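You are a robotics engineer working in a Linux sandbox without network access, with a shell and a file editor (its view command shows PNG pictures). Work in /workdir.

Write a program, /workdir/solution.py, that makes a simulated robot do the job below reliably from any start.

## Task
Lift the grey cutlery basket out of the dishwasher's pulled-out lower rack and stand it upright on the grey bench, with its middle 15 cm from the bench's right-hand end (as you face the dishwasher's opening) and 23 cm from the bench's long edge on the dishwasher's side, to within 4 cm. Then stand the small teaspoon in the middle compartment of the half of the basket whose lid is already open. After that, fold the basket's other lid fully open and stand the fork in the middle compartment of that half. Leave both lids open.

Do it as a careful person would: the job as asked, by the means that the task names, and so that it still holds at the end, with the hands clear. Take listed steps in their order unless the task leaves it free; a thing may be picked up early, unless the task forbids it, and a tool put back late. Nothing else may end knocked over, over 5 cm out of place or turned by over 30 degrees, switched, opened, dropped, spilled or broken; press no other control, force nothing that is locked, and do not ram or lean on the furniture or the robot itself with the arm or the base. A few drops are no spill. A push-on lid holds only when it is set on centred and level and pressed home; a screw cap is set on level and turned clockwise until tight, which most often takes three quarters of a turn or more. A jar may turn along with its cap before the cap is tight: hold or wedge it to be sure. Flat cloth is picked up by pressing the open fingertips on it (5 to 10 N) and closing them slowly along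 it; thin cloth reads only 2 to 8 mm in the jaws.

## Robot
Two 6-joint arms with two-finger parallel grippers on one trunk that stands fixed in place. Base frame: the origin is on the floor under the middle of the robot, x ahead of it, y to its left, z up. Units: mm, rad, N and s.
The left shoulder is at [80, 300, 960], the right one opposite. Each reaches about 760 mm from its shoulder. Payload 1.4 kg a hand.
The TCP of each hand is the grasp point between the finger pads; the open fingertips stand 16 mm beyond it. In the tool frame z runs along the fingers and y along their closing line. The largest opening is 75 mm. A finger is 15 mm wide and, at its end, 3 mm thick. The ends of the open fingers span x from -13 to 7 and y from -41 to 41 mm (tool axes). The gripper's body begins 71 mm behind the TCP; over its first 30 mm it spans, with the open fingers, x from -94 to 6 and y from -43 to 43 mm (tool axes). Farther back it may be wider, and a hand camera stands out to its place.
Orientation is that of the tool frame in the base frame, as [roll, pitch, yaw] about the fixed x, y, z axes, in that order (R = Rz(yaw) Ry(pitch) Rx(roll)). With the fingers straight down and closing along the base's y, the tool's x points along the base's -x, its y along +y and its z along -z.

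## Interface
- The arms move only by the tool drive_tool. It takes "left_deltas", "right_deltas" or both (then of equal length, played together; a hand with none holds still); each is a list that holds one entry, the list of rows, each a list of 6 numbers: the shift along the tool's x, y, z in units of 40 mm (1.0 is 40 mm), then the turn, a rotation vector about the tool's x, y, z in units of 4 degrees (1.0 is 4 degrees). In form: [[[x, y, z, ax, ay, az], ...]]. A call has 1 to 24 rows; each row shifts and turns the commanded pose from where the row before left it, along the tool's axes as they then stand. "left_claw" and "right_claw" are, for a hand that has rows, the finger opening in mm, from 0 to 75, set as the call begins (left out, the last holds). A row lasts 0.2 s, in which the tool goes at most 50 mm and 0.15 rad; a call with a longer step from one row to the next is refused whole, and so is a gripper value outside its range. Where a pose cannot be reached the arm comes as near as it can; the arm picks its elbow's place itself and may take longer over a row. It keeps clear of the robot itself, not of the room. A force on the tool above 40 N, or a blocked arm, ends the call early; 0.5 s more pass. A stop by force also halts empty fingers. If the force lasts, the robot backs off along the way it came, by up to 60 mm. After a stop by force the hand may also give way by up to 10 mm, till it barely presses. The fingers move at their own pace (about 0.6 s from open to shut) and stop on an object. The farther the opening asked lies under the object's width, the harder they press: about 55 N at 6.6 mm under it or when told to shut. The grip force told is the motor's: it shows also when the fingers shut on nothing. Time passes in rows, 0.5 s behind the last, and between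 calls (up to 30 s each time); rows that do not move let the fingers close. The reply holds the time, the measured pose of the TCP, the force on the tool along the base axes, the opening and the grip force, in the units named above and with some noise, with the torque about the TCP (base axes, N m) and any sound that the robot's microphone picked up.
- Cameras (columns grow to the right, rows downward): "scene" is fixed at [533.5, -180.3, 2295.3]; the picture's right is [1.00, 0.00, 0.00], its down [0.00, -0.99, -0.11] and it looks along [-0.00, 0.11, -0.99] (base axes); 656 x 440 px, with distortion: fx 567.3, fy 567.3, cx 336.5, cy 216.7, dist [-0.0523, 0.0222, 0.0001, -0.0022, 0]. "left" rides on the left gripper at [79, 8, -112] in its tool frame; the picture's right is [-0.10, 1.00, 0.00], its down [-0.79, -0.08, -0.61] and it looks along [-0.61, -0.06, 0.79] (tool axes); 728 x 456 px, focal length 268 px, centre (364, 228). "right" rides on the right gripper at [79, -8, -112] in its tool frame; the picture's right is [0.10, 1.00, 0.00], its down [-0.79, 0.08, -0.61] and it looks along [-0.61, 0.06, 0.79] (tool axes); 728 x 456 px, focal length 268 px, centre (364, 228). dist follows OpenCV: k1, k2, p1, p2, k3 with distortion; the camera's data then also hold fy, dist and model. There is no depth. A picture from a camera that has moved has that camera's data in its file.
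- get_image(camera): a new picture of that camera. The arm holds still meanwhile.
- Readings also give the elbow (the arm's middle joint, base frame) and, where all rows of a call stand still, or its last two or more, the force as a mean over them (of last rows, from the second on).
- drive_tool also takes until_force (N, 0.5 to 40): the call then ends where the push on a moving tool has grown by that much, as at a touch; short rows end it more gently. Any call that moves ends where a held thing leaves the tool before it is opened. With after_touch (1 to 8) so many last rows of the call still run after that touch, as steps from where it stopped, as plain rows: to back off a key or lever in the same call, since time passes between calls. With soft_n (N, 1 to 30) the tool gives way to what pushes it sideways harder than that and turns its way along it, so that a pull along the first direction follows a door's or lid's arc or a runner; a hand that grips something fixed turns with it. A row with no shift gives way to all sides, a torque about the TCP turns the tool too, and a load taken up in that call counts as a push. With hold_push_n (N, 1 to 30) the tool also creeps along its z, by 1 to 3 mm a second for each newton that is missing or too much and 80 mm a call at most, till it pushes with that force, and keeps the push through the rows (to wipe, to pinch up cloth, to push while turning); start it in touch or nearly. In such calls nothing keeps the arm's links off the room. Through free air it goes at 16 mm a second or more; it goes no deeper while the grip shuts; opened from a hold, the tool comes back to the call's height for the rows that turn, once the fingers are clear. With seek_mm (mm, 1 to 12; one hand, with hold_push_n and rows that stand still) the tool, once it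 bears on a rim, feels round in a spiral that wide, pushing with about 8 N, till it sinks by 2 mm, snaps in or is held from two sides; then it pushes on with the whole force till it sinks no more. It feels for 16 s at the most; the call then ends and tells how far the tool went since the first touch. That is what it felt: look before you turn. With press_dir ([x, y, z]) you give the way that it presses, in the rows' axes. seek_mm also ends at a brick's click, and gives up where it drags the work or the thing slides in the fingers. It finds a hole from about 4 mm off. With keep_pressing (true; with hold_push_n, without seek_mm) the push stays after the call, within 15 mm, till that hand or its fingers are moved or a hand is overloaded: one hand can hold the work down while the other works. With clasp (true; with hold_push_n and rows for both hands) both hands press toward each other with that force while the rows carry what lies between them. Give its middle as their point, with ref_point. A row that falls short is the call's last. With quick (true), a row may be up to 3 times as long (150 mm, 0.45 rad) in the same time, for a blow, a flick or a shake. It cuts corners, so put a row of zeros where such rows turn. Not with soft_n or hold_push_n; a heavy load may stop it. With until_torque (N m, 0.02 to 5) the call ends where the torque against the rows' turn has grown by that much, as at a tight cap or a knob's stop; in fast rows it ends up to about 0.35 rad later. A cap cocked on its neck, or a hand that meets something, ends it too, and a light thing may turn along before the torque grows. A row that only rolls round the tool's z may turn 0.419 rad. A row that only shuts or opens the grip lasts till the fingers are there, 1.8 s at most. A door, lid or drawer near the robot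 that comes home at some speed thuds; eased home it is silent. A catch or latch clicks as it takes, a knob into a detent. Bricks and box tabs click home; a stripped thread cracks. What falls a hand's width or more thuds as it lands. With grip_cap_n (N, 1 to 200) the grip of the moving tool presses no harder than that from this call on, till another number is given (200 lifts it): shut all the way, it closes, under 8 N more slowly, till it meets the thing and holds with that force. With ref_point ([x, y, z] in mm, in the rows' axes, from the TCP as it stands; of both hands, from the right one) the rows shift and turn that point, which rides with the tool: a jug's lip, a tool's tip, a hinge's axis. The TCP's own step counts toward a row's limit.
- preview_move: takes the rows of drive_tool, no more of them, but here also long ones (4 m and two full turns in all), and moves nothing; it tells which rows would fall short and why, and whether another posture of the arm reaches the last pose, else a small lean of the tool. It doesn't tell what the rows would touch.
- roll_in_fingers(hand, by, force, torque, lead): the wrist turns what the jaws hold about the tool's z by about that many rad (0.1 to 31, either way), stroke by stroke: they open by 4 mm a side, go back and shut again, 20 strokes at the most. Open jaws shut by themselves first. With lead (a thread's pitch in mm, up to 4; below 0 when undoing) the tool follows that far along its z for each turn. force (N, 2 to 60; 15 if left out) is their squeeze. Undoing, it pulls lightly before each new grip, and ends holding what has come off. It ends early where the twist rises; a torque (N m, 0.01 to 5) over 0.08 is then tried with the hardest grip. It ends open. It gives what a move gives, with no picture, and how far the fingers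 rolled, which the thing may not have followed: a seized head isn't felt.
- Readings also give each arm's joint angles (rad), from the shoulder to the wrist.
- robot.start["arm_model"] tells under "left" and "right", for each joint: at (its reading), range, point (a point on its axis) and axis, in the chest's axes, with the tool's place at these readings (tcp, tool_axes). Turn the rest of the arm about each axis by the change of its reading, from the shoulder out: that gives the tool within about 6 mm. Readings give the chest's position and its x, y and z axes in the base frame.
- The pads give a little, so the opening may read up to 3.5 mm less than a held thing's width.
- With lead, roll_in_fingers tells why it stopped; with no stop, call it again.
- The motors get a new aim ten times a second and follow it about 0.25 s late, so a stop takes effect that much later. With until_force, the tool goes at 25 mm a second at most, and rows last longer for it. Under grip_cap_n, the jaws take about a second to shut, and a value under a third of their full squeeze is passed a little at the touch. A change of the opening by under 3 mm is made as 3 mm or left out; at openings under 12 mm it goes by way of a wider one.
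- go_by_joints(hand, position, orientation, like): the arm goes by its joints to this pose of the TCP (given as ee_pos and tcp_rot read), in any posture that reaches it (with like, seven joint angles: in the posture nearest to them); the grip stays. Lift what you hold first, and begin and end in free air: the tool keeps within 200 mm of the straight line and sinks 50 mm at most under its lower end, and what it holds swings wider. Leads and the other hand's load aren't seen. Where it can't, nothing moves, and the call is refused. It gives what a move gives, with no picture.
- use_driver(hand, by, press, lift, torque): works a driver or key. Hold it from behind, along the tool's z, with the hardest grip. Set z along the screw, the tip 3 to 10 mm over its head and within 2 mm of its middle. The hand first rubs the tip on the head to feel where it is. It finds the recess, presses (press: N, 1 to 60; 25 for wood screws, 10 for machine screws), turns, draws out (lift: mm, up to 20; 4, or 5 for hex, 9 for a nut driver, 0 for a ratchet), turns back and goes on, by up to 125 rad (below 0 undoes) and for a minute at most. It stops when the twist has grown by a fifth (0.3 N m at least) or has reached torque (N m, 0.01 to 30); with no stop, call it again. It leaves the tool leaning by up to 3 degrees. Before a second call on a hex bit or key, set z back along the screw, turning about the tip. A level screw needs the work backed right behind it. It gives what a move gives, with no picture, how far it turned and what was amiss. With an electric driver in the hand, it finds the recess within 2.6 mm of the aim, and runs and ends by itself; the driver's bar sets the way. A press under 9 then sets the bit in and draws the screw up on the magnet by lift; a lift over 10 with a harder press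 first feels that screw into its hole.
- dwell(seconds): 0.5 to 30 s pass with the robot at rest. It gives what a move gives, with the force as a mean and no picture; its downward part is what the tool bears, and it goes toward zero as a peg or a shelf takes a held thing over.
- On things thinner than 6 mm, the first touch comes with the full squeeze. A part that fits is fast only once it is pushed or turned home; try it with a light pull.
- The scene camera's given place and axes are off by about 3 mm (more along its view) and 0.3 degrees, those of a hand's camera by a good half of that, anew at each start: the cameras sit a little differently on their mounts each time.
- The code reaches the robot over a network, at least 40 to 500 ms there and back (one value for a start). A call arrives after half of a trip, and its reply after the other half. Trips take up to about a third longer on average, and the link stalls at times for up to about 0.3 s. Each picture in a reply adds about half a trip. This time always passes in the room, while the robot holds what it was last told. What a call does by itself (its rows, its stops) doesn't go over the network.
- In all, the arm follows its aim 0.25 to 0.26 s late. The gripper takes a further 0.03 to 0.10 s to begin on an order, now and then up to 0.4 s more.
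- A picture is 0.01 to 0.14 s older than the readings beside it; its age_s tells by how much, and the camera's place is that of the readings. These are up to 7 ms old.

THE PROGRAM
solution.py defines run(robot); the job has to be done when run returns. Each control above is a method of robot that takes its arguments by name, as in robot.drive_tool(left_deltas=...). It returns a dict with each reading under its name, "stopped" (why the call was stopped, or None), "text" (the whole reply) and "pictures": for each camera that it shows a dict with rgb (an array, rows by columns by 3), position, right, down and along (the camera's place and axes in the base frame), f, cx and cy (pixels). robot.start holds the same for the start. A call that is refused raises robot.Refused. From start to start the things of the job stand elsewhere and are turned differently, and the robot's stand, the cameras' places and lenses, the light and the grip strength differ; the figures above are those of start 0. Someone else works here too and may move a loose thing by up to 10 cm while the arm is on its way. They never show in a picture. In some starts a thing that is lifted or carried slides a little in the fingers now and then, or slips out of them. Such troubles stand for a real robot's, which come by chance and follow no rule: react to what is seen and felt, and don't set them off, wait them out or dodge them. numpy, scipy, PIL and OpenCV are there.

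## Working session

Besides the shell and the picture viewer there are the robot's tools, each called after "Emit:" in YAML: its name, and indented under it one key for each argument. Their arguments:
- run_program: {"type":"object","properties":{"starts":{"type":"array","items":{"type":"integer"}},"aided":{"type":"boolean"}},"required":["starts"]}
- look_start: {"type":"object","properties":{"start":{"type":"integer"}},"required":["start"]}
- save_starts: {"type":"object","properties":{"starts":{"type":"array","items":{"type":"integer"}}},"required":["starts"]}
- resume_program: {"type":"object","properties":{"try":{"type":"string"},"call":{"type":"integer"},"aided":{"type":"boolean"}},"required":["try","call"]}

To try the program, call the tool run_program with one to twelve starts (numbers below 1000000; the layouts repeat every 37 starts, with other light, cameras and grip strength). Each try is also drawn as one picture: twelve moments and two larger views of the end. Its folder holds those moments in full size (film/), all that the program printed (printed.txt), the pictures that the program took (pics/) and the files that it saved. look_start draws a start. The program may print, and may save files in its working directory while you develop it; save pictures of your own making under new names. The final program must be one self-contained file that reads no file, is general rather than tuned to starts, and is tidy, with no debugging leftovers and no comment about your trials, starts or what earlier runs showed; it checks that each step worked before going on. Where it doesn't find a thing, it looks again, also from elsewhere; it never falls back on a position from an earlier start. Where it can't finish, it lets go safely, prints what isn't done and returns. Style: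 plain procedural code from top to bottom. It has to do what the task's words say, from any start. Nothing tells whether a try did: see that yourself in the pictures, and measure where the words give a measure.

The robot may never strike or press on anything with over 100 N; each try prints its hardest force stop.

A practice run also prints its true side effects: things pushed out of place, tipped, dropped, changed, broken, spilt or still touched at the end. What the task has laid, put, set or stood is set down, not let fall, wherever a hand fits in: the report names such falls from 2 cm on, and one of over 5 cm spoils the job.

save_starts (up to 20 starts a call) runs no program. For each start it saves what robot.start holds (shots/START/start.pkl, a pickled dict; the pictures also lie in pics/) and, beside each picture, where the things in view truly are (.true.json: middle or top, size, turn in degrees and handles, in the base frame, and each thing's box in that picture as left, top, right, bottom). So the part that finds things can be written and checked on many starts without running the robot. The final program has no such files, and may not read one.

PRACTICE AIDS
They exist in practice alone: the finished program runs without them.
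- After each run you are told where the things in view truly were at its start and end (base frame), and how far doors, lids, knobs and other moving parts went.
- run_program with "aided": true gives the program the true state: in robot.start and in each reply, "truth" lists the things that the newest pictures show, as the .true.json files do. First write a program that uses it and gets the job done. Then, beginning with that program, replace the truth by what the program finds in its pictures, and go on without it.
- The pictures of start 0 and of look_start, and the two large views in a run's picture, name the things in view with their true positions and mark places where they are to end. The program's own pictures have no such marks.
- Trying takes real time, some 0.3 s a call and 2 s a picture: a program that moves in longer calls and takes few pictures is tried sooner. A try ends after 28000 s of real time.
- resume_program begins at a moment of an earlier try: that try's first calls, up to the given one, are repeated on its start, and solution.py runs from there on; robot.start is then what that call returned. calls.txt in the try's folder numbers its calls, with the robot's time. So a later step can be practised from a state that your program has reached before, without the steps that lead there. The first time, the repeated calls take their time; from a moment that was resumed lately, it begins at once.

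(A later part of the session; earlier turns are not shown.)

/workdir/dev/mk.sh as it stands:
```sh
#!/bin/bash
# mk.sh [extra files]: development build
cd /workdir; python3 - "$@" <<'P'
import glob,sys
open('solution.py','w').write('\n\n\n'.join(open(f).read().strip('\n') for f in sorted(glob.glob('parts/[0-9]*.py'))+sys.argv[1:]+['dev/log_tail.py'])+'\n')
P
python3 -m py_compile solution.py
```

```bash
cd /workdir; cat parts/40_motion* parts/45_looking*
```

```text
# ---------------------------------------------------------------- moving

def read_pose(hand):
    return pose_of(NOW[hand + '_ee_pos'], Rotation.from_euler('xyz', NOW[hand + '_tcp_rot']).as_matrix())


def read_joints(hand):
    q = joints_for(hand, read_pose(hand))
    return q if np.isfinite(q).all() else np.delete(NOW[hand + '_joint angles'], 2)


def true_tool(hand, q):
    return tool_at(hand, q + ARM[hand]['offset'])


def joints_to_reach(hand, poses):
    return joints_for(hand, poses) - ARM[hand]['offset']


def tool_now(hand):
    return true_tool(hand, read_joints(hand))


def tool_aimed(hand):
    return true_tool(hand, ARM[hand]['aim'])


def rest_where_it_is(hand):
    ARM[hand].update(sent=read_pose(hand), aim=read_joints(hand), bias=np.zeros(6), lean=np.zeros(6))


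def drive(hand, way, claw=None, **options):
    """Plays sets of joint angles as rows, with allowances for sag and friction."""
    arm = ARM[hand]
    if claw is not None:
        arm['claw'], options[hand + '_claw'] = claw, float(claw)
    rows = []
    for q in way:
        arm['lean'] = np.where(np.abs(q - arm['aim']) > 0.001, np.sign(q - arm['aim']), arm['lean'])
        command = np.clip(q + arm['bias'] + FRICTION * arm['lean'], JOINT_LOW + 0.002, JOINT_HIGH - 0.002)
        for pose in between(arm['sent'], tool_at(hand, command), 45, 0.14):
            move = inv(arm['sent']) @ pose
            rows.append(np.r_[move[:3, 3] / 40, spin_vector(move[:3, :3]) / (4 * DEG)].tolist())
            arm['sent'] = pose
        arm['aim'] = q
    for first in range(0, len(rows), 24):
        NOW.update(WORLD['robot'].drive_tool(**{hand + '_deltas': [rows[first:first + 24]]}, **options))
        if NOW['stopped'] or 'out of reach' in NOW['text']:
            rest_where_it_is(hand)
            arm['trail'] += list(way[:norm(way - arm['aim'], axis=1).argmin()])
            raise Setback('the %s arm was stopped: %s' % (hand, NOW['stopped'] or 'out of reach'))
    arm['trail'] += list(way)


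def apart(first, second, lever):
    """How far two poses differ; a turn counts as much as it moves the lever's end."""
    miss = inv(first) @ second
    return max(norm(miss[:3, 3]), lever * norm(spin_vector(miss[:3, :3])))


def settle(hand, within):
    """Leads the soft arm on till its readings are at the aim."""
    arm = ARM[hand]
    for _ in range(4):
        if apart(tool_aimed(hand), tool_now(hand), 100) < within:
            return
        error = arm['aim'] - read_joints(hand)
        arm['lean'] = np.where(np.abs(error) > 0.0015, np.sign(error), arm['lean'])
        arm['bias'] = np.clip(arm['bias'] + 0.9 * error, -0.1, 0.1)
        drive(hand, [arm['aim']])


def glide(hand, poses, step=25.0, within=2.0, claw=None):
    """Moves the tool in straight lines through the poses."""
    stops = [tool_aimed(hand)] + list(np.reshape(poses, (-1, 4, 4)))
    way = joints_to_reach(hand, np.concatenate([between(a, b, step) for a, b in zip(stops, stops[1:])]))
    if not np.isfinite(way).all() or (way < JOINT_LOW - 0.03).any() or (way > JOINT_HIGH + 0.03).any():
        raise Setback('the %s arm cannot follow the line' % hand)
    drive(hand, way, claw)
    if within:
        settle(hand, within)


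def travel(hand, goal, within=3.0, claw=None):
    """Goes through free air to a tool pose or to a set of joint angles."""
    goal = goal if np.ndim(goal) == 1 else joints_to_reach(hand, goal)
    vias = route(hand, ARM[hand]['aim'], goal) if np.isfinite(goal).all() else None
    if vias is None:
        raise Setback('the %s arm finds no free way' % hand)
    stops = [ARM[hand]['aim']] + vias
    if not ARM[hand]['holds']:
        ARM[hand]['trail'] = stops[:1]
    drive(hand, np.concatenate([joint_way(a, b, 55) for a, b in zip(stops, stops[1:])]), claw)
    if apart(ARM[hand]['sent'], read_pose(hand), 400) > 18:
        rest_where_it_is(hand)
        raise Setback('the %s arm has not come where it was sent' % hand)
    if within:
        settle(hand, within)


def set_claw(hand, claw, **options):
    drive(hand, [ARM[hand]['aim']] * 3, claw, **options)
    return NOW[hand + '_opening']


def park(hand):
    if np.abs(ARM[hand]['aim'] - PARKED).max() > 0.02:
        travel(hand, PARKED, within=None)
        ARM[hand]['trail'] = []


def lag(hand):
    """How far the tool stays above its aim."""
    return tool_now(hand)[2, 3] - tool_aimed(hand)[2, 3]


def sink_to_touch(hand, most, expected=np.inf, firmly=5.0):
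    """Lowers the hand till it no longer follows its aim.

    At first, and well above the height at which the tool is expected to stop, it may be only friction that holds it.
    """
    likely, force = min(tool_now(hand)[2, 3] - 4, expected + 7), NOW[hand + '_force'][2]
    for _ in range(int(most / 4)):
        before = lag(hand)
        glide(hand, shifted(tool_aimed(hand), [0, 0, -4]), within=None)
        enough = min(max(firmly, before + 2.6), 3 * firmly + 1) if tool_now(hand)[2, 3] < likely else 18
        if lag(hand) > enough or NOW[hand + '_force'][2] > force + 15:
            return
    raise Setback('the %s hand meets nothing below it' % hand)


def check_grip(hand, name):
    least, most = (8, 18) if name == 'basket' else (EMPTY, 18)
    if not least < NOW[hand + '_opening'] < most:
        raise Setback('the %s hand does not hold the %s: it is %.1f mm open' % (hand, name, NOW[hand + '_opening']))


def note_hold(hand, name, grip):
    """Notes what the hand holds, and how: grip is the tool's pose in the thing's frame."""
    ARM[hand].update(holds=name, grip=grip, load=carried(name, grip))


def take_hold(hand, name, grip):
    set_claw(hand, 0)
    check_grip(hand, name)
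    note_hold(hand, name, grip)
    ARM[hand].update(approach=ARM[hand]['trail'], trail=[ARM[hand]['aim']])


def let_go(hand, claw):
    """Stops pressing, then opens the hand."""
    ARM[hand].update(aim=read_joints(hand), lean=np.zeros(6))
    drive(hand, [ARM[hand]['aim']] * 2)
    ARM[hand].update(holds=None, load=NO_LOAD, trail=[])
    set_claw(hand, claw)


def held_pose(hand):
    return tool_now(hand) @ inv(ARM[hand]['grip'])


def retrace(hand, keep):
    """Takes the arm back along its trail, of which so many places are kept."""
    trail = ARM[hand]['trail']
    if keep < len(trail):
        drive(hand, trail[keep - 1:][::-1])
        ARM[hand]['trail'] = trail[:keep]


def come_free(hand):
    """Puts back what the hand still holds, and draws the hand back till it has room."""
    arm, stopped = ARM[hand], NOW.get('stopped')
    if arm['holds'] and set_claw(hand, 0) > EMPTY:
        heights = tool_at(hand, np.array(arm['trail']))[:, 2, 3]
        retrace(hand, np.argmax(heights >= min(heights[0] + 35, heights.max())) + 1)
        sink_to_touch(hand, 90, heights[0])
        let_go(hand, 45)
        arm['trail'] = arm['approach']
    arm.update(holds=None, load=NO_LOAD)
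    if arm['trail']:
        trail = np.array(arm['trail'] + [arm['aim']])
        gaps = clearance(hand, trail, obstacles(hand), max(arm['claw'], 28))
        if gaps[-1] < 10 and arm['claw'] < 28:
            set_claw(hand, 28)
        away = norm(tool_at(hand, trail)[:, :3, 3] - read_pose(hand)[:3, 3], axis=1) >= 30 * bool(stopped)
        roomy = np.flatnonzero(away & (gaps > 12))
        retrace(hand, roomy[-1] + 1 if len(roomy) else gaps.argmax() + 1)
    arm['trail'] = []


def other(hand):
    return 'left' if hand == 'right' else 'right'
# ---------------------------------------------------------------- looking

def calibrate(hand):
    """Fits the offsets of the arm's joints to all that its camera has seen of the room's edges."""
    arm = ARM[hand]
    q, seen, weight = (np.array(column) for column in zip(*arm['sightings']))

    def misfit(offset):
        twist = spin_vector(seen @ tool_at(hand, q + offset)[:, :3, :3].transpose(0, 2, 1))
        stray = tool_at(hand, AT_WORK + offset)[:3, 3] - tool_at(hand, AT_WORK)[:3, 3]
        return np.r_[(weight @ twist[..., None]).ravel(), offset / OFFSET_SPREAD, stray / 6]
    arm['offset'] = least_squares(misfit, arm['offset'], loss='soft_l1', f_scale=1.5).x


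def look(hand):
    """A picture from the hand's camera; it also improves the arm's calibration, unless the arm is loaded."""
    arm = ARM[hand]
    cam = camera_of(WORLD['robot'].get_image(camera=hand), hand)
    read = cam['pose'] @ inv(arm['mount'])
    q = joints_for(hand, read)
    hide_hand(cam, read, NOW[hand + '_opening'])
    cam['pose'] = true_tool(hand, q) @ arm['mount']
    if not len(arm['load']):
        twist, doubt = camera_twist(cam, room_yaws())
        weight = inv(np.linalg.cholesky(doubt + np.eye(3) * (0.25 * DEG) ** 2))
        arm['sightings'].append((q, spin(twist) @ true_tool(hand, q)[:3, :3], weight))
        calibrate(hand)
    cam['pose'] = true_tool(hand, q) @ arm['mount']
    return cam


def room_yaws():
    return [heading(WORLD[name][:, 0]) for name in ('washer', 'bench')]


def look_from(hand, eye, points, near):
    """Takes a picture of the points from about the given place, in a posture not far from the near one."""
    mount, random, count = ARM[hand]['mount'], np.random.default_rng(len(ARM[hand]['sightings'])), 6000
    eyes = eye + random.normal(size=(count, 3)) * random.uniform(10, 90, (count, 1))
    way = unit(points.mean(0) - eyes)
    rot = pointing(heading(way.T), -np.arcsin(way[:, 2]), random.uniform(-np.pi, np.pi, count)) @ turn(1, random.uniform(0.1, 0.4, count))
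    poses = pose_of(eyes - rot @ mount[:3, 3], rot)
    x, y, z = np.moveaxis((points - eyes[:, None]) @ rot @ mount[:3, :3], -1, 0)
    outside = np.maximum(np.maximum(np.abs(x / z) - 1.1, np.abs(y / z + 0.47) - 0.3), 0).max(1)
    q = joints_to_reach(hand, poses)
    cost = norm(eyes - eye, axis=1) / 50 + norm(q - near, axis=1) + 20 * outside + 100 * (joint_room(q) < 4 * DEG)
    likely = np.argsort(cost)[:500]
    room = ease(hand, poses[likely, None], obstacles(hand), ARM[hand]['claw'], ARM[hand]['load'])
    if room.max() < 15:
        raise Setback('the %s arm finds no place to look from' % hand)
    travel(hand, poses[likely[np.argmin(cost[likely] + np.maximum(35 - room, 0) / 6 + 100 * (room < 15))]], within=None)
    return look(hand)


def scene_picture():
    cam = camera_of(WORLD['robot'].get_image(camera='scene'), 'scene')
    cam['pose'] = WORLD.setdefault('scene camera', cam['pose'])
    return cam


def look_from_above():
    """A picture from the scene camera, with both arms out of the way."""
    for hand in SIDE:
        park(hand)
    return scene_picture()


def survey():
    """Finds the dishwasher, the bench and the basket, and squares the scene camera with them."""
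    for _ in range(3):
        cam = look_from_above()
        for squared in (False, True):
            found = find_dishwasher(cam)
            bench = find_bench(cam, found[0]) if found else None
            if bench is None:
                break
            WORLD.update(washer=found[0], basket=found[1], bench=bench)
            if squared:
                return
            cam['pose'][:3, :3] = spin(camera_twist(cam, room_yaws())[0]) @ cam['pose'][:3, :3]
    raise Setback('the dishwasher, the basket or the bench is not in sight')


def spot_basket(cam):
    """Takes the basket's place from the scene camera's picture; tells whether it showed it."""
    bars = [(abs(length - 226), middle, yaw) for foot in (BENCH_TOP, RACK_FLOOR) for middle, yaw, length in teal_bars(cam, foot + BAR_MIDDLE)
            if floor_under(middle) == foot]
    for misfit, middle, yaw in sorted(bars, key=lambda bar: bar[0]):
        across = yaw + np.pi / 2 * np.sign(turn(2, yaw)[:, 1] @ WORLD['basket'][:3, 0])
        basket = fit_basket(cam, upright(middle - [0, 0, BAR_MIDDLE], across), [10, 10, 1, 0.01, 0.01, 0.1])
        if misfit < 25 and basket is not None:
            WORLD['basket'] = upright(basket[:3, 3], heading(basket[:, 0]))
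            return True
    return False


def floor_under(place):
    """The height at which a basket would stand at the place; None over the dishwasher's door."""
    x, y, _ = apply(inv(WORLD['washer']), place)
    return BENCH_TOP if abs(x) > 300 or y > 138 else RACK_FLOOR if y < -40 else None


def find_basket():
    """Finds the basket from above, in the rack or on the bench."""
    if not any(spot_basket(look_from_above()) for _ in range(3)):
        raise Setback('the basket is not to be seen standing anywhere')


def note_basket(cam):
    """Takes the basket's pose and its lids' angles from a hand's picture; tells whether it showed them where they should be."""
    found = fit_basket(cam, WORLD['basket'], [14, 14, 10, 0.004, 0.004, 0.02])
    print('basket seen', None if found is None else (found - WORLD['basket'])[:3, 3], np.array(getattr(fit_basket, 'info', [0])) * 100)  #D
    if found is None or norm((found - WORLD['basket'])[:2, 3]) > 30:
        return False
    WORLD['basket'] = found
    for half in (1, -1):
        angle, fit = lid_angle(cam, found, half)
        if fit > 0.33:
            WORLD['lids'][half] = angle
    return True


def handle_in_view(hand, poses):
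    """Whether the hand's camera has most of the basket's handle broadside before it from each of the tool poses."""
    bar = np.array([(0, y, BAR_MIDDLE - BAR_BOW * (y / POST) ** 2) for y in range(-100, 101, 20)])
    basket = inv(poses @ ARM[hand]['mount']) @ WORLD['basket']
    points = apply_each(basket, bar)
    x, y, z = np.moveaxis(points, -1, 0)
    broadside = np.abs(np.sum(unit(points[:, 5]) * basket[:, :3, 1], 1)) < 0.7
    return broadside & (((np.abs(x) < 1.25 * z) & (-0.78 * z < y) & (y < -0.05 * z)).sum(1) >= 8)


def confirm_basket(cam):
    """Like note_basket; where the basket is not in its place, sees from above where it is, and gives the step up."""
    if not note_basket(cam):
        spot_basket(scene_picture())
        raise Setback('the %s hand does not see the basket where it was' % cam['name'])


def measure_basket(hand, pose, half=None):
    """Measures the basket and its lids with the camera of a hand that is bound for the pose, from the side of one half."""
    half = half or np.sign(apply(inv(WORLD['basket']), links(hand, AT_WORK)[1])[0])
    corners = [(x, y, z) for x, z in ((0, 215), (half * 75, 128)) for y in (-115, 115)]
    eye = np.array([(200, 0, 300), (240, 50, 260), (180, -50, 370)])[WORLD['setbacks'] % 3] * [half, 1, 1]
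    confirm_basket(look_from(hand, apply(WORLD['basket'], eye), apply(WORLD['basket'], corners), joints_to_reach(hand, pose)))


def find_piece(name):
    """Looks for the piece on the bench, first from above, then from nearby with a hand's camera; tells whether it is there."""
    finds = find_cutlery(look_from_above(), np.array([330, 0]), 520, 0.1)
    places = [pose[:3, 3] for merit, kind, pose in sorted(finds, key=lambda find: -find[0] - 0.2 * (find[1] == name)) if merit > 0.12]
    places = places[:3] + list(apply(WORLD['bench'], [(x, y, 0) for y in (450, 620, 80) for x in (130, 350)]))
    for place in places:
        hand = 'left' if place[1] > -60 else 'right'
        park(other(hand))
        square = place + np.array([(-90, 0, 0), (90, 0, 0), (0, -90, 0), (0, 90, 0)])
        try:
            cam = look_from(hand, place + [0, 0, 300], square, AT_WORK)
        except Setback:
            continue
        seen = {kind: pose for merit, kind, pose in find_cutlery(cam, place, 200, 6)[::-1] if merit > 0.26}
        WORLD['lying'].update({kind: pose for kind, pose in seen.items() if kind not in WORLD['standing']})
        print('find', name, place, {kind: pose[:2, 3] for kind, pose in seen.items()})  #D
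        if name in seen:
            return True
    return False
```

```bash
cd /workdir; cat parts/50_basket* parts/55_lids*
```

```text
# ---------------------------------------------------------------- the basket

def basket_goal():
    return apply(WORLD['bench'], [150, 230, 0])


def bar_grips():
    """Tool poses in the basket's frame that pinch the bar from above and below, coming over the shut lid."""
    skew, roll = combinations(np.arange(-60, 61, 5) * DEG, [np.pi / 2, -np.pi / 2])
    grips = backed(pose_of([0, 0, BAR_MIDDLE], pointing(np.pi + skew, 0, roll)), 7)
    balls = hand_balls(45)[16:]
    gaps = box_distance(obstacles(None, skip=('bar',)), apply_each(WORLD['basket'] @ grips, balls[:, :3])) - balls[:, 3]
    if gaps.min(1).max() < 3:
        raise Setback('the handle of the basket cannot be reached')
    return grips[gaps.min(1) >= 3]


def leaning(stands, lean):
    return stands @ pose_of([0, 0, 0], turn(1, -lean))


def hold_marks(stands, grips, leans=LEANS):
    """Marks for holding the basket where it stands, by stand, hand, grip and how far it leans away from the hand."""
    poses = leaning(stands[:, None, None], leans) @ grips[:, None]
    ways = np.stack([shifted(backed(poses, 45), np.outer(leans, [0, 0, -120])), poses, shifted(poses, [0, 0, 170])], 3).reshape(-1, 3, 4, 4)
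    marks = np.stack([ease(hand, ways, around_basket(hand), 45).reshape(len(stands), len(grips), -1) for hand in SIDE], 1)
    return np.minimum(marks, 30) - 6 * np.abs(grips[:, None, 1, 2]) - 60 * leans


def stands_at_goal():
    """For each way the basket may face, its roomiest pose at the goal, and that room."""
    yaws = heading(WORLD['washer'][:, 0]) + np.arange(0, 360, 10) * DEG
    yaw, dx, dy = combinations(yaws, np.arange(-30, 31, 4), np.arange(-30, 31, 4))
    stands = upright(basket_goal() + np.c_[dx, dy, 0 * dx], yaw)
    room = np.minimum(room_to_stand('basket', stands), 1.2 * (36 - np.hypot(dx, dy))).reshape(len(yaws), -1)
    return stands.reshape(len(yaws), -1, 4, 4)[range(len(yaws)), room.argmax(1)], room.max(1)


def prospects(stand):
    """A mark for how well the rest of the job can be done with the basket standing so."""
    shut, opened = {'basket': stand}, {'basket': stand, 'lids': BOTH_OPEN}
    standing = [max(supposing(opened, plan_standing, hand, name, end_grips(name)[0], 2000)[0] for hand in SIDE) for name in CUTLERY]
    return min(supposing(shut, plan_lid, 1)[0], 2.5 * min(standing))


def plan_stand():
    """The basket's pose at the goal that leaves the most room for setting it down and for the rest of the job."""
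    grips = bar_grips()
    stands, room = stands_at_goal()
    here, there = hold_marks(WORLD['basket'][None], grips, LEANS[:1]), hold_marks(stands, grips)
    worth = np.minimum(room, np.maximum(np.minimum(here, there).max((1, 2, 3)), 0) + 10)
    judged = []
    while worth.argmax() not in judged:
        judged.append(worth.argmax())
        worth[judged[-1]] = min(worth.max(), prospects(stands[judged[-1]]))
    print('stand', stands[worth.argmax()][:3, 3], heading(stands[worth.argmax()][:, 0]) / DEG, 'worth', worth.max(), room[worth.argmax()], len(judged))  #D
    return stands[worth.argmax()]


def level_way(hand, start, stand, grip):
    """Tool poses that carry the basket level from the start to above the stand on the roomiest of many bows, or None."""
    ways = bows(start, shifted(stand @ grip, [0, 0, start[2, 3] - BENCH_TOP - BAR_MIDDLE]), 400, [105, 105, 45, 0.6])
    marks = ease(hand, ways[:, ::-3], around_basket(hand), 14, carried('basket', shifted(grip, [0, 0, SAG])))
    return ways[np.argmax(np.minimum(marks, 35) - np.linspace(0, 8, len(ways)))] if marks.max() > 4 else None


def plan_carry():
    """The hand, the grip and the basket's pose for setting it down: at its stand, or where it can be slid there."""
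    grips = bar_grips()
    here = hold_marks(WORLD['basket'][None], grips, LEANS[:1])
    x, y, yaw = combinations(np.arange(100, 520, 40), np.arange(130, 620, 40), np.arange(0, 360, 20) * DEG)
    others = WORLD['bench'] @ upright(np.c_[x, y, 0 * x], yaw)
    for stands in (WORLD['stand'][None], others[room_to_stand('basket', others) > 20]):
        marks = np.minimum(here, hold_marks(stands, grips))
        worth = marks - np.array([apart(stand, WORLD['stand'], 150) / 10 for stand in stands])[:, None, None, None] - 1000 * (marks < 0)
        for place in zip(*np.unravel_index(np.argsort(-worth, axis=None)[:12], marks.shape)):
            hand, grip, stand = list(SIDE)[place[1]], grips[place[2]], leaning(stands[place[0]], LEANS[place[3]])
            if marks[place] > 0 and level_way(hand, shifted(WORLD['basket'] @ grip, [0, 0, LIFT]), stand, grip) is not None:
                print('carry', hand, grip[:3, 2] * 57, grip[2, 1], LEANS[place[3]] / DEG, stand[:3, 3], heading(stand[:, 0]) / DEG, marks[place])  #D
                return hand, grip, stand
    raise Setback('there is no way to bring the basket to its place')


def take_basket(hand, grip):
    """Grips the basket by its handle and lifts it."""
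    measure_basket(hand, WORLD['basket'] @ grip, 1)
    if WORLD['lids'][1] > LID_OPEN / 2:
        raise Setback('a lid stands in the way of the handle')
    viewpoint = WORLD['basket'] @ grip @ pose_of([55, 0, -80])
    if ease(hand, viewpoint[None, None], obstacles(hand), 75)[0] > 15:
        travel(hand, viewpoint, claw=75)
        confirm_basket(look(hand))
    travel(hand, backed(WORLD['basket'] @ grip, 45), claw=45)
    glide(hand, backed(WORLD['basket'] @ grip, 25), within=1.5)
    glide(hand, WORLD['basket'] @ grip, step=10, within=1.5)
    take_hold(hand, 'basket', grip)
    glide(hand, shifted(tool_aimed(hand), [0, 0, LIFT]), step=12, within=None)
    show(hand, 'lifted')  #D
    check_grip(hand, 'basket')


def sight_held_basket(hand):
    """Sees from above where the basket hangs, and notes that as the hand's grip on it."""
    check_grip(hand, 'basket')
    held = held_pose(hand)
    seen = fit_basket(scene_picture(), held, [15, 15, 2, 0.01, 0.01, 0.1])
    if seen is not None:
        miss = (seen - held)[:3] @ [0, 0, BAR_MIDDLE, 1] * [1, 1, 0]
        print('held miss', miss, (heading(seen[:, 0]) - heading(held[:, 0])) / DEG)  #D
        twist = turn(2, heading(seen[:, 0]) - heading(held[:, 0]))
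        note_hold(hand, 'basket', inv(pose_of(held[:3, 3] + miss, twist @ held[:3, :3])) @ tool_now(hand))


def set_basket_down(hand, stand):
    """Carries the basket to the stand, lowers it there and draws the hand back."""
    way = level_way(hand, tool_aimed(hand), stand, ARM[hand]['grip'])
    if way is None:
        raise Setback('there is no room to carry the basket')
    glide(hand, way, step=20, within=None)
    for height in (205, 190, 130, 75, 30):
        sag = lag(hand)
        glide(hand, shifted(stand @ ARM[hand]['grip'], [0, 0, height - sag]), step=15, within=None)
        show(hand, 'foot miss %s' % (held_pose(hand) - stand)[:3, 3])  #D
        if lag(hand) > max(sag, 0) + 12:
            raise Setback('the basket meets something on its way down')
        if height in (205, 130):
            sight_held_basket(hand)
    sink_to_touch(hand, 100, firmly=1.5)
    show(hand, 'touch')  #D
    if held_pose(hand)[2, 3] > BENCH_TOP + 35:
        raise Setback('the basket rests on something other than the bench')
    WORLD['basket'] = upright(stand[:3, 3], heading(stand[:, 0]))
    glide(hand, shifted(tool_aimed(hand), (WORLD['basket'] - stand)[:3] @ [81, 0, BAR_MIDDLE, 1]), step=4, within=None)
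    show(hand, 'righted')  #D
    let_go(hand, 36)
    show(hand, 'let go')  #D
    glide(hand, backed(tool_aimed(hand), 45), step=12, within=None)


def wall_grips():
    """Tool poses in the basket's frame that pinch the rim of an outer wall from above."""
    spots = [(x, y, np.pi / 2) for x in (-78.5, 78.5) for y in range(-90, 91, 15)]
    spots += [(x, y, 0) for x in range(-60, 61, 15) for y in (-110.5, 110.5)]
    spot, slope, roll = combinations(range(len(spots)), np.arange(50, 131, 10) * DEG, [0, np.pi])
    x, y, yaw = np.array(spots)[spot].T
    return pose_of(np.c_[x, y, 109 + 0 * x], pointing(yaw, slope, roll)) @ pose_of(-FINGERTIP)


def plan_slide():
    """The hand, the grip and the basket's poses for sliding it over the bench to its stand, or part of the way."""
    basket, grips = WORLD['basket'], wall_grips()
    ways = bows(basket, WORLD['stand'], 150, [45, 45, 0, 0.3])
    room = room_to_stand('basket', ways.reshape(-1, 4, 4)).reshape(len(ways), -1)
    way = ways[np.argmax(np.minimum(room, 20).mean(1) + np.minimum(room.min(1), 20) - np.linspace(0, 6, len(ways)))]
    for count in range(len(way), 0, -1):
        tools, marks = np.concatenate([[basket], way[:count]]) @ grips[:, None], []
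        for hand in SIDE:
            taking = ease(hand, np.stack([backed(tools[:, 0], back) for back in (0, 25, 50)], 1), obstacles(hand), 40)
            sliding = ease(hand, np.concatenate([tools, backed(tools[:, -1:], 50)], 1), around_basket(hand), 40)
            marks.append(np.minimum(np.minimum(2 * taking, sliding), 30))
        side, grip = np.unravel_index(np.argmax(marks - 8 * np.abs(grips[:, 2, 0])), np.shape(marks))
        print('slide', count, len(way), marks[side][grip], list(SIDE)[side], apply(grips[grip], FINGERTIP), grips[grip][:3, 2], 'room', room.min(1).max())  #D
        if marks[side][grip] > 8:
            return list(SIDE)[side], grips[grip], way[:count]
    raise Setback('there is no way to slide the basket to its place')


def slide_basket():
    """Pinches the basket's rim and slides it toward its stand."""
    hand, grip, way = plan_slide()
    from_above = WORLD['basket']
    measure_basket(hand, backed(from_above @ grip, 50))
    travel(hand, backed(WORLD['basket'] @ grip, 50), claw=40)
    note_basket(look(hand))
    glide(hand, backed(WORLD['basket'] @ grip, 30), within=1.5)
    glide(hand, WORLD['basket'] @ grip, step=8)
    try:
        if not 0.8 < set_claw(hand, 0) < 12:
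            raise Setback('the %s hand does not hold the rim of the basket' % hand)
        show(hand, 'rim')  #D
        way = shifted(way, (WORLD['basket'] - from_above)[:3, 3])
        glide(hand, way @ grip, step=8, within=3)
        show(hand, 'slid')  #D
        WORLD['basket'] = way[-1]
    finally:
        let_go(hand, 40)
        glide(hand, backed(tool_aimed(hand), 50), step=12, within=None)


def place_basket():
    """Sees to it that the basket stands at its goal."""
    for _ in range(5):
        find_basket()
        print('basket off by', (WORLD['basket'][:3, 3] - basket_goal()))  #D
        if WORLD['basket'][2, 3] > BENCH_TOP + 40:
            WORLD['stand'] = supposing({'lying': {}}, plan_stand)
            for name in list(WORLD['lying']):
                make_room(name)
            hand, grip, stand = plan_carry()
            take_basket(hand, grip)
            set_basket_down(hand, stand)
        elif apart(WORLD['basket'], WORLD['stand'], 110) > 15 + 5 * WORLD['setbacks'] or norm((WORLD['basket'][:3, 3] - basket_goal())[:2]) > 35:
            slide_basket()
        else:
            return
    raise Setback('the basket does not stand at its place')
# ---------------------------------------------------------------- the lids

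def plan_lid(half, count=3000):
    """The mark, hand and tool poses of the best way for shut fingers to come under the lid's tab and sweep it open."""
    random, basket, start = np.random.default_rng(0), WORLD['basket'], WORLD['lids'][half]
    skew, pitch, roll = random.uniform([-1.2, 0, -np.pi], [1.2, 0.6, np.pi], (count, 3)).T
    rot = basket[:3, :3] @ pointing(np.pi * (half > 0) + skew, pitch, roll)
    tips = [apply(hinge(basket, half, start), [[TAB_END + 22, 0, -26], [TAB_END - 5, 0, -24], [TAB_END - 5, 0, 8]])]
    tips += [apply(hinge(basket, half, angle), [[LID_WIDTH + 1, 0, 0]]) for angle in np.linspace(min(start + 0.3, LID_OPEN), LID_OPEN, 6)]
    tips += [apply(hinge(basket, half, LID_OPEN), [[TAB_END, 0, -45]])]
    ways = pose_of(np.vstack(tips) - (rot @ FINGERTIP)[:, None], rot[:, None])
    options = []
    for hand in SIDE:
        marks = ease(hand, ways[:, [0, 1, 5, -2, -1]], around_basket(hand), 0)
        able = np.flatnonzero(marks > 0)
        if len(able):
            close = supposing({'lids': BOTH_OPEN}, obstacles, hand)
            marks[able] = np.minimum(marks[able], 4 * ease(hand, ways[able][:, [1, 3, 5, -2]], close, 0, tips=False))
        choice = np.argmax(np.minimum(marks, 30) - 30 * pitch - 8 * np.maximum(np.cos(roll), 0) - 15 * np.abs(skew) - 100 * (marks < 5))
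        options.append((marks[choice] - 15 * abs(skew[choice]), hand, ways[choice]))
    return max(options, key=lambda option: option[0])


def open_lid(half):
    """Sees to it that the lid of the half stands fully open."""
    for _ in range(3):
        place_basket()
        mark, hand, way = plan_lid(half)
        measure_basket(hand, way[-1], half)
        print('lids', np.array(list(WORLD['lids'].values())) / DEG)  #D
        if WORLD['lids'][half] > LID_OPEN - 7 * DEG:
            return
        mark, sweeper, way = plan_lid(half)
        print('lid plan', mark, sweeper, (inv(WORLD['basket']) @ way[0])[:3, 2] * 57)  #D
        if mark < -10:
            raise Setback('the lid is out of reach')
        if sweeper == hand:
            set_claw(hand, 0)
            travel(hand, way[0], within=1.5)
            glide(hand, way[1], step=8, within=1.5)
            glide(hand, way[2:-1], step=6, within=None)
            show(hand, 'swept')  #D
            WORLD['lids'][half] = LID_OPEN
            glide(hand, way[-1], step=12, within=None)
    raise Setback('the lid is not fully open')
```

```bash
cd /workdir; cat parts/60_cutlery* parts/90_run*; cat dev/log_tail.py
```

```text
# ---------------------------------------------------------------- the cutlery

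def piece_grips(places, slopes):
    """Tool poses in a lying piece's frame, with the fingertips and nothing else on the bench at places along it.

    The fingers point toward the head and down by the slopes.
    """
    place, slope, roll = combinations(places, np.array(slopes) * DEG, [np.pi, 0])
    grips = pose_of(np.c_[place, 0 * place, 7 * np.abs(np.cos(slope))], pointing(0 * slope, slope, roll)) @ pose_of(-FINGERTIP)
    balls = hand_balls(0)[16:]
    return grips[(apply_each(grips, balls[:, :3])[..., 2] - balls[:, 3]).min(1) > 3]


def end_grips(name):
    """Grips near the handle's end, from which the piece can be lowered into the basket."""
    return piece_grips(END_GRIPS[name], [56, 48, 64, 74])


def relay_grips(name):
    """Grips for laying the piece elsewhere."""
    return piece_grips(RELAY_GRIPS[name], [48, 56, 64, 74, 82, 90, 98, 106, 116, 124, 132])


def head_of(name):
    return CUTLERY[name][-1] * [1, 0, 1]


def pick_marks(hand, name, places, grips):
    """Marks for taking or laying the piece at each place with each grip; at a pinch the fingers may push the other piece aside."""
    poses, skip = (places[:, None] @ grips).reshape(-1, 4, 4), CUTLERY if WORLD['setbacks'] > 3 else [name]
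    return ease(hand, raised(poses, (0, 45, 90)), obstacles(hand, skip=('bench', *skip)), 50).reshape(len(places), -1)


def poised(name, poses):
    """Tool poses from which the piece goes into the basket: over its half's rim, well away from lid and handle."""
    return shifted(poses, WORLD['basket'][:3, :3] @ [25 * HALF[name], 0, 150])


def plan_standing(hand, name, grip, count=6000):
    """The mark and the tool's pose in the basket's frame at which the piece, so gripped, stands best in its compartment.

    It counts against a pose if the hand's camera does not see the piece or the basket's handle on the way.
    """
    random = np.random.default_rng(0)
    lean = random.normal(size=(count, 3)) * [0.15, 0.15, 0]
    rot = spin(lean) @ turn(2, random.uniform(-np.pi, np.pi, count)) @ turn(1, np.pi / 2)
    foot = np.c_[HALF[name] * random.uniform(20, 60, count), random.uniform(-10, 10, count), random.uniform(7, 17, count)]
    poses = WORLD['basket'] @ pose_of(foot - rot @ head_of(name), rot) @ grip
    boxes, load = obstacles(hand, skip=('bench',)), carried(name, grip)
    marks, blind = ease(hand, poses[:, None], boxes, 24, load), 5 * ~handle_in_view(hand, poised(name, poses)) + 3 * (grip[2, 0] < 0)
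    best = np.argsort(blind - marks)[:count // 40]
    ways = np.concatenate([raised(poses[best], range(25, 126, 25)), poised(name, poses[best, None])], 1)
    marks = np.minimum(marks[best], ease(hand, ways, boxes, 24, load)) - blind[best]
    choice = np.argmax(marks - 0.2 * foot[best, 2])
    return marks[choice], inv(WORLD['basket']) @ poses[best[choice]]


def standing_options(name):
    """(mark, hand, grip) for the ways to stand the piece in the basket that are about as good as the best, which is first."""
    options = [(plan_standing(hand, name, grip, 2500)[0], hand, grip) for hand in SIDE for grip in end_grips(name)]
    options.sort(key=lambda option: -option[0])
    return [option for option in options if option[0] > min(options[0][0] - 1.5, 9)]


def sight_held_piece(hand):
    """Looks how the piece sits in the hand, and notes that if it shows clearly; gives the picture.

    A tilt toward the camera hardly shows, so it is believed only where it fits much better.
    """
    name, grip = ARM[hand]['holds'], ARM[hand]['grip']
    check_grip(hand, name)
    cam = look(hand)
    tool = cam['pose'] @ inv(ARM[hand]['mount'])
    pose, strength = track_piece(cam, name, tool @ inv(grip), apply(grip, FINGERTIP), [7, 1.5, 0.5, 0.01, 0.004, 0.025])
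    tilted, fit = track_piece(cam, name, tool @ inv(grip), apply(grip, FINGERTIP), [10, 1.5, 3, 0.03, 0.1, 0.03])
    for p, s in ((pose, strength), (tilted, fit)):  #D
        change = inv(tool @ inv(grip)) @ p  #D
        print('in hand', round(float(s), 2), change[:3, 3], spin_vector(change[:3, :3]) / DEG, 'tip', apply(change, head_of(name)) - head_of(name))  #D
    if max(strength, fit - 0.15) > 0.4:
        note_hold(hand, name, inv(pose if strength > fit - 0.15 else tilted) @ tool)
    return cam


def pick_up(hand, name, hold, skew=np.eye(4)):
    """Takes the piece from the bench."""
    park(other(hand))
    lying, grip = WORLD['lying'][name], skew @ hold
    over = shifted(lying @ grip, [0, 0, 70])
    set_claw(hand, 75)
    cam = look_from(hand, (over @ ARM[hand]['mount'])[:3, 3], apply(lying, CUTLERY[name][[0, -1]] * [1.1, 0, 1]), joints_to_reach(hand, over))
    finds = [pose for merit, kind, pose in find_cutlery(cam, lying[:3, 3], 130, 7) if kind == name and merit > 0.22]
    if not finds:
        del WORLD['lying'][name]
        raise Setback('the %s is not where it was' % name)
    WORLD['lying'][name] = lying = finds[0]
    print(name, 'seen', lying[:3, 3], heading(lying[:, 0]) / DEG)  #D
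    if pick_marks(hand, name, lying[None], grip[None]).max() < 0:
        raise Setback('the %s cannot be taken that way' % name)
    travel(hand, shifted(lying @ grip, [0, 0, 45]), claw=50)
    glide(hand, shifted(lying @ grip, [0, 0, 24]), step=12, within=1.5)
    lying, strength = track_piece(look(hand), name, WORLD['lying'].pop(name), np.zeros(3), [4, 3, 1.5, 1e-3, 1e-3, 0.03])
    print(name, 'tracked', lying[:3, 3], heading(lying[:, 0]) / DEG, strength)  #D
    if strength < 0.06:
        raise Setback('the %s is not where it was' % name)
    glide(hand, shifted(lying @ grip, [0, 0, 14]), step=12, within=1.5)
    sink_to_touch(hand, 48, BENCH_TOP + grip[2, 3])
    show(hand, 'touch')  #D
    take_hold(hand, name, hold)
    print('sits', (inv(lying) @ tool_now(hand))[:3, 3], grip[:3, 3], NOW[hand + '_opening'])  #D
    glide(hand, shifted(tool_aimed(hand), [0, 0, 80]), step=12)
    sight_held_piece(hand)


def lay_down(hand, place):
    name, pose = ARM[hand]['holds'], place @ ARM[hand]['grip']
    travel(hand, shifted(pose, [0, 0, 60]))
    glide(hand, shifted(pose, [0, 0, 22]), step=12)
    check_grip(hand, name)
    sink_to_touch(hand, 60, pose[2, 3])
    let_go(hand, 40)
    WORLD['lying'][name] = place
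    glide(hand, shifted(tool_aimed(hand), [0, 0, 70]), step=15, within=None)


def taking_marks(hand, name):
    """For each relay grip, the best mark for taking the piece where it lies, and the skew at which the hand comes for it.

    The closing fingers turn the piece by that skew.
    """
    lying, grips, angles = WORLD['lying'][name], relay_grips(name), np.arange(-45, 46, 15)[:, None]
    tips = (grips @ pose_of(FINGERTIP))[:, :3, 3]
    skews = upright(tips, angles * DEG) @ pose_of(-tips)
    marks = pick_marks(hand, name, lying[None], (skews @ grips).reshape(-1, 4, 4)).reshape(len(angles), -1)
    room = room_to_stand(name, lying @ skews.reshape(-1, 4, 4)).reshape(marks.shape)
    marks = np.minimum(marks, 36) - 0.4 * np.abs(angles) - np.maximum(min(room_to_stand(name, lying[None])[0], 5) - room, 0)
    return marks.max(0), skews[marks.argmax(0), range(len(grips))]


def best_relay(name, places, ready):
    """The mark, hand, grip, skew and place for laying the piece at one of the places; ready marks each for what follows."""
    lying, grips, plans = WORLD['lying'][name], relay_grips(name), []
    awkward = 8 * np.abs(grips[:, 0, 2]) + 3 * ((grips @ pose_of(FINGERTIP))[:, 0, 3] > -40) + whim(len(grips))
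    for hand in SIDE:
        taking, skews = taking_marks(hand, name)
        laying = np.minimum(pick_marks(hand, name, places, grips), 36)
        marks = np.minimum(np.minimum(taking, laying), ready[:, None])
        worth = marks + 0.3 * (taking + laying) + 0.7 * np.minimum(ready, 50)[:, None] - awkward - 100 * (marks < 3)
        place, grip = np.unravel_index(np.argmax(worth - 0.02 * norm(places[:, None, :3, 3] - lying[:3, 3], axis=2)), worth.shape)
        plans.append((marks[place, grip], hand, grips[grip], skews[grip], places[place]))
    return max(plans, key=lambda plan: plan[0])


def free_places(name, step, turn_step):
    """Poses on the bench with room for the piece."""
    x, y, yaw = combinations(np.arange(60, 480, step), np.arange(60, 700, step), np.arange(0, 360, turn_step) * DEG)
    places = WORLD['bench'] @ upright(np.c_[x, y, 0 * x], yaw)
    return places[room_to_stand(name, places) > 36]


def ready_places(name, options):
    """The places from which one of the options takes the piece most easily, and their marks."""
    places = free_places(name, 15, 5)
    marks = np.max([pick_marks(hand, name, places, grip[None])[:, 0] for _, hand, grip in options[:3]], 0)
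    best = np.argsort(-marks)[:150]
    return places[best], marks[best]


def plan_relay(name, places, ready):
    """Like best_relay; where no grip will do for that, for a place on the way."""
    direct = best_relay(name, places, ready)
    if direct[0] > min(10, 0.5 * ready.max()):
        return direct
    midway, grips = free_places(name, 60, 30), relay_grips(name)
    onward = [np.minimum(pick_marks(hand, name, midway, grips), np.minimum(pick_marks(hand, name, places, grips), ready[:, None]).max(0))
              for hand in SIDE]
    return max(direct, best_relay(name, midway, np.max(onward, (0, 2)) - 4), key=lambda plan: plan[0])


def make_room(name):
    """Lays the piece elsewhere if the basket at its stand would be on it or make it hard to take."""
    later = {'basket': WORLD['stand'], 'lids': BOTH_OPEN, 'standing': {'teaspoon': -1} if name == 'fork' else {}}
    now = max(taking_marks(hand, name)[0].max() for hand in SIDE)
    then = max(supposing(later, taking_marks, hand, name)[0].max() for hand in SIDE)
    print('room for', name, now, then)  #D
    if then < min(now - 5, 18):
        places = supposing(later, free_places, name, 60, 30)
        ready = np.max([supposing(later, pick_marks, hand, name, places, relay_grips(name)) for hand in SIDE], (0, 2))
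        mark, hand, grip, skew, place = best_relay(name, places, np.minimum(ready, room_to_stand(name, places)) - 10)
        print('early relay', name, mark, hand, place[:3, 3], heading(place[:, 0]) / DEG, grip[:3, 2], heading(skew[:, 0]) / DEG)  #D
        if mark > then:
            pick_up(hand, name, grip, skew)
            lay_down(hand, place)


def poise_piece(hand):
    """Brings the held piece over its compartment; gives the tool's pose in the basket's frame at which it will stand there."""
    name = ARM[hand]['holds']
    within_basket = plan_standing(hand, name, ARM[hand]['grip'])[1]
    measure_basket(hand, poised(name, WORLD['basket'] @ within_basket))
    check_grip(hand, name)
    travel(hand, poised(name, WORLD['basket'] @ within_basket))
    cam = sight_held_piece(hand)
    if handle_in_view(hand, tool_now(hand)[None])[0]:
        confirm_basket(cam)
    mark, within_basket = plan_standing(hand, name, ARM[hand]['grip'], 12000)
    print('standing', mark, within_basket[:3, 3])  #D
    if mark < -3 or NOW[hand + '_opening'] < ON_EDGE:
        raise Setback('the %s does not fit in as it is held' % name)
    travel(hand, poised(name, WORLD['basket'] @ within_basket), within=None)
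    glide(hand, shifted(WORLD['basket'] @ within_basket, [0, 0, 135]), step=12)
    if handle_in_view(hand, tool_now(hand)[None])[0]:
        note_basket(look(hand))
    return within_basket


def put_in_basket(hand):
    """Lowers the held piece, head first, to the floor of its compartment and leaves it there."""
    name = ARM[hand]['holds']
    within_basket = poise_piece(hand)
    check_grip(hand, name)
    pose = WORLD['basket'] @ within_basket
    for height in (125, 90, 50, 15):
        glide(hand, shifted(pose, [0, 0, height]), step=10, within=1.5 if height > 50 else None)
        show(hand, 'foot %s' % apply(inv(WORLD['basket']) @ held_pose(hand), head_of(name)))  #D
        if lag(hand) > 12:
            raise Setback('the %s meets something on its way in' % name)
    slipped = NOW[hand + '_opening'] < EMPTY
    if not slipped:
        sink_to_touch(hand, 56, pose[2, 3])
        foot = apply(inv(WORLD['basket']) @ held_pose(hand), head_of(name))
        show(hand, 'touch %s' % foot)  #D
        if (np.abs(foot - [41 * HALF[name], 0, 3]) > [38, 28, 25]).any():
            raise Setback('the %s is not on the floor of its compartment' % name)
    let_go(hand, 24)
    glide(hand, shifted(pose, [0, 0, 125]), step=10, within=None)
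    if not (slipped and find_piece(name)):
        WORLD['standing'][name] = HALF[name]


def stand_piece(name):
    """Sees to it that the piece stands in the middle compartment of its half."""
    relaid = False
    for _ in range(4):
        if name in WORLD['standing']:
            return
        if name not in WORLD['lying'] and not find_piece(name):
            raise Setback('the %s is not to be seen on the bench' % name)
        place_basket()
        options = standing_options(name)
        marks = np.minimum([pick_marks(hand, name, WORLD['lying'][name][None], grip[None]).max() for _, hand, grip in options], 30)
        print(name, 'options', ' '.join('%.0f%s%.0f/%.0f%s' % (m, h[0], np.arcsin(-g[2, 2]) / DEG, apply(g, FINGERTIP)[0], 'u' if g[2, 0] < 0 else '') for m, h, g in options), np.array(marks))  #D
        able = marks > (3 if relaid else 12)
        if able.any():
            _, hand, grip = options[np.argmax(marks + 2 * np.array([option[0] for option in options]) + whim(len(options)) + 100 * able)]
            pick_up(hand, name, grip)
            put_in_basket(hand)
        else:
            mark, hand, grip, skew, place = plan_relay(name, *ready_places(name, options))
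            print('relay', name, mark, hand, place[:3, 3], heading(place[:, 0]) / DEG, grip[:3, 2], heading(skew[:, 0]) / DEG)  #D
            if mark < 0:
                del WORLD['lying'][name]
                raise Setback('the %s is out of reach' % name)
            pick_up(hand, name, grip, skew)
            lay_down(hand, place)
            relaid = True
    raise Setback('the %s is not in the basket' % name)
# ---------------------------------------------------------------- the job

def get_bearings():
    """Surveys the room, calibrates both arms, and notes where the cutlery lies."""
    survey()
    for hand in SIDE:
        look(hand)
    for name in CUTLERY:
        if name not in WORLD['lying']:
            find_piece(name)


def check_the_end():
    """Makes sure that the lids are still open and the basket in its place."""
    for half in (1, -1):
        open_lid(half)
    place_basket()


def recover():
    for hand in SIDE:
        for _ in range(3):
            try:
                come_free(hand)
                break
            except Exception as trouble:
                print('While coming free:', trouble)


def attempt(step, *args):
    """Runs a step, and after a setback again; tells whether it was done."""
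    for setbacks in range(10):
        WORLD['setbacks'] = setbacks
        try:
            step(*args)
            return True
        except Exception as trouble:
            print('Setback:', trouble)
            _note(trouble)  #D
            recover()
    return False


def run(robot):
    NOW.update(robot.start)
    WORLD.update(robot=robot, lying={}, standing={}, lids={1: 0, -1: LID_OPEN})
    for hand in SIDE:
        mount = inv(read_pose(hand)) @ camera_of(robot.start, hand)['pose']
        ARM[hand] = {'offset': np.zeros(6), 'sightings': [], 'mount': mount, 'claw': 75, 'holds': None, 'load': NO_LOAD, 'trail': []}
        rest_where_it_is(hand)
    steps = [('find the dishwasher, the basket and the bench', get_bearings),
             ('stand the basket on the bench', place_basket),
             ('see that the first lid is open', open_lid, -1),
             ('stand the teaspoon in the basket', stand_piece, 'teaspoon'),
             ('open the second lid', open_lid, 1),
             ('stand the fork in the basket', stand_piece, 'fork'),
             ('check the result', check_the_end)]
    while steps and attempt(*steps[0][1:]):
        steps.pop(0)
    for hand in SIDE:
        attempt(park, hand)
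    print('Not done: ' + '; '.join(step[0] for step in steps) if steps else 'Done.')


# ---- development only
import pickle as _pickle, traceback as _tb
np.set_printoptions(precision=1, suppress=True, linewidth=170)
_LOG = []
class _Spy:
    def __init__(s, robot): s.r = robot; s.start = robot.start; s.Refused = robot.Refused; s.n = 0
    def __getattr__(s, name):
        def call(**k):
            r = getattr(s.r, name)(**k); s.n += 1
            import copy, sys
            f = sys._getframe(1); where = []
            while f and f.f_code.co_name != 'run': where.append(f.f_code.co_name); f = f.f_back
            _LOG.append(dict(n=s.n, call=name, args=k, reply=r, now={a: b for a, b in NOW.items() if a not in ('pictures', 'truth')}, arm=copy.deepcopy(ARM), world=copy.deepcopy({a: b for a, b in WORLD.items() if a != 'robot'}), where=where[::-1]))
            return r
        return call
def show(hand, tag=''):
    T, A = tool_now(hand), tool_aimed(hand)
    print(len(_LOG), tag, hand[0], 't', NOW['t'], 'p', T[:3, 3], 'err', T[:3, 3] - A[:3, 3], spin_vector(T[:3, :3] @ A[:3, :3].T) / DEG, 'F', NOW[hand + '_force'], 'open', NOW[hand + '_opening'])
_SEEN = []
def _note(trouble):
    print('   at call', len(_LOG), 't', NOW['t'], [f.name for f in _tb.extract_tb(trouble.__traceback__)][1:])
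    _SEEN.append(str(trouble)[:32])
    if not isinstance(trouble, (Setback, WORLD['robot'].Refused)) or _SEEN.count(_SEEN[-1]) >= 5: raise trouble
_run = run
def run(robot):
    try: _run(_Spy(robot))
    except Exception: print(_tb.format_exc())
    finally: _pickle.dump((robot.start, _LOG), open('log.pkl', 'wb'))
```

```bash
cd /workdir; dev/mk.sh; cp -r parts dev/parts_019
```

```text
(no output)
```

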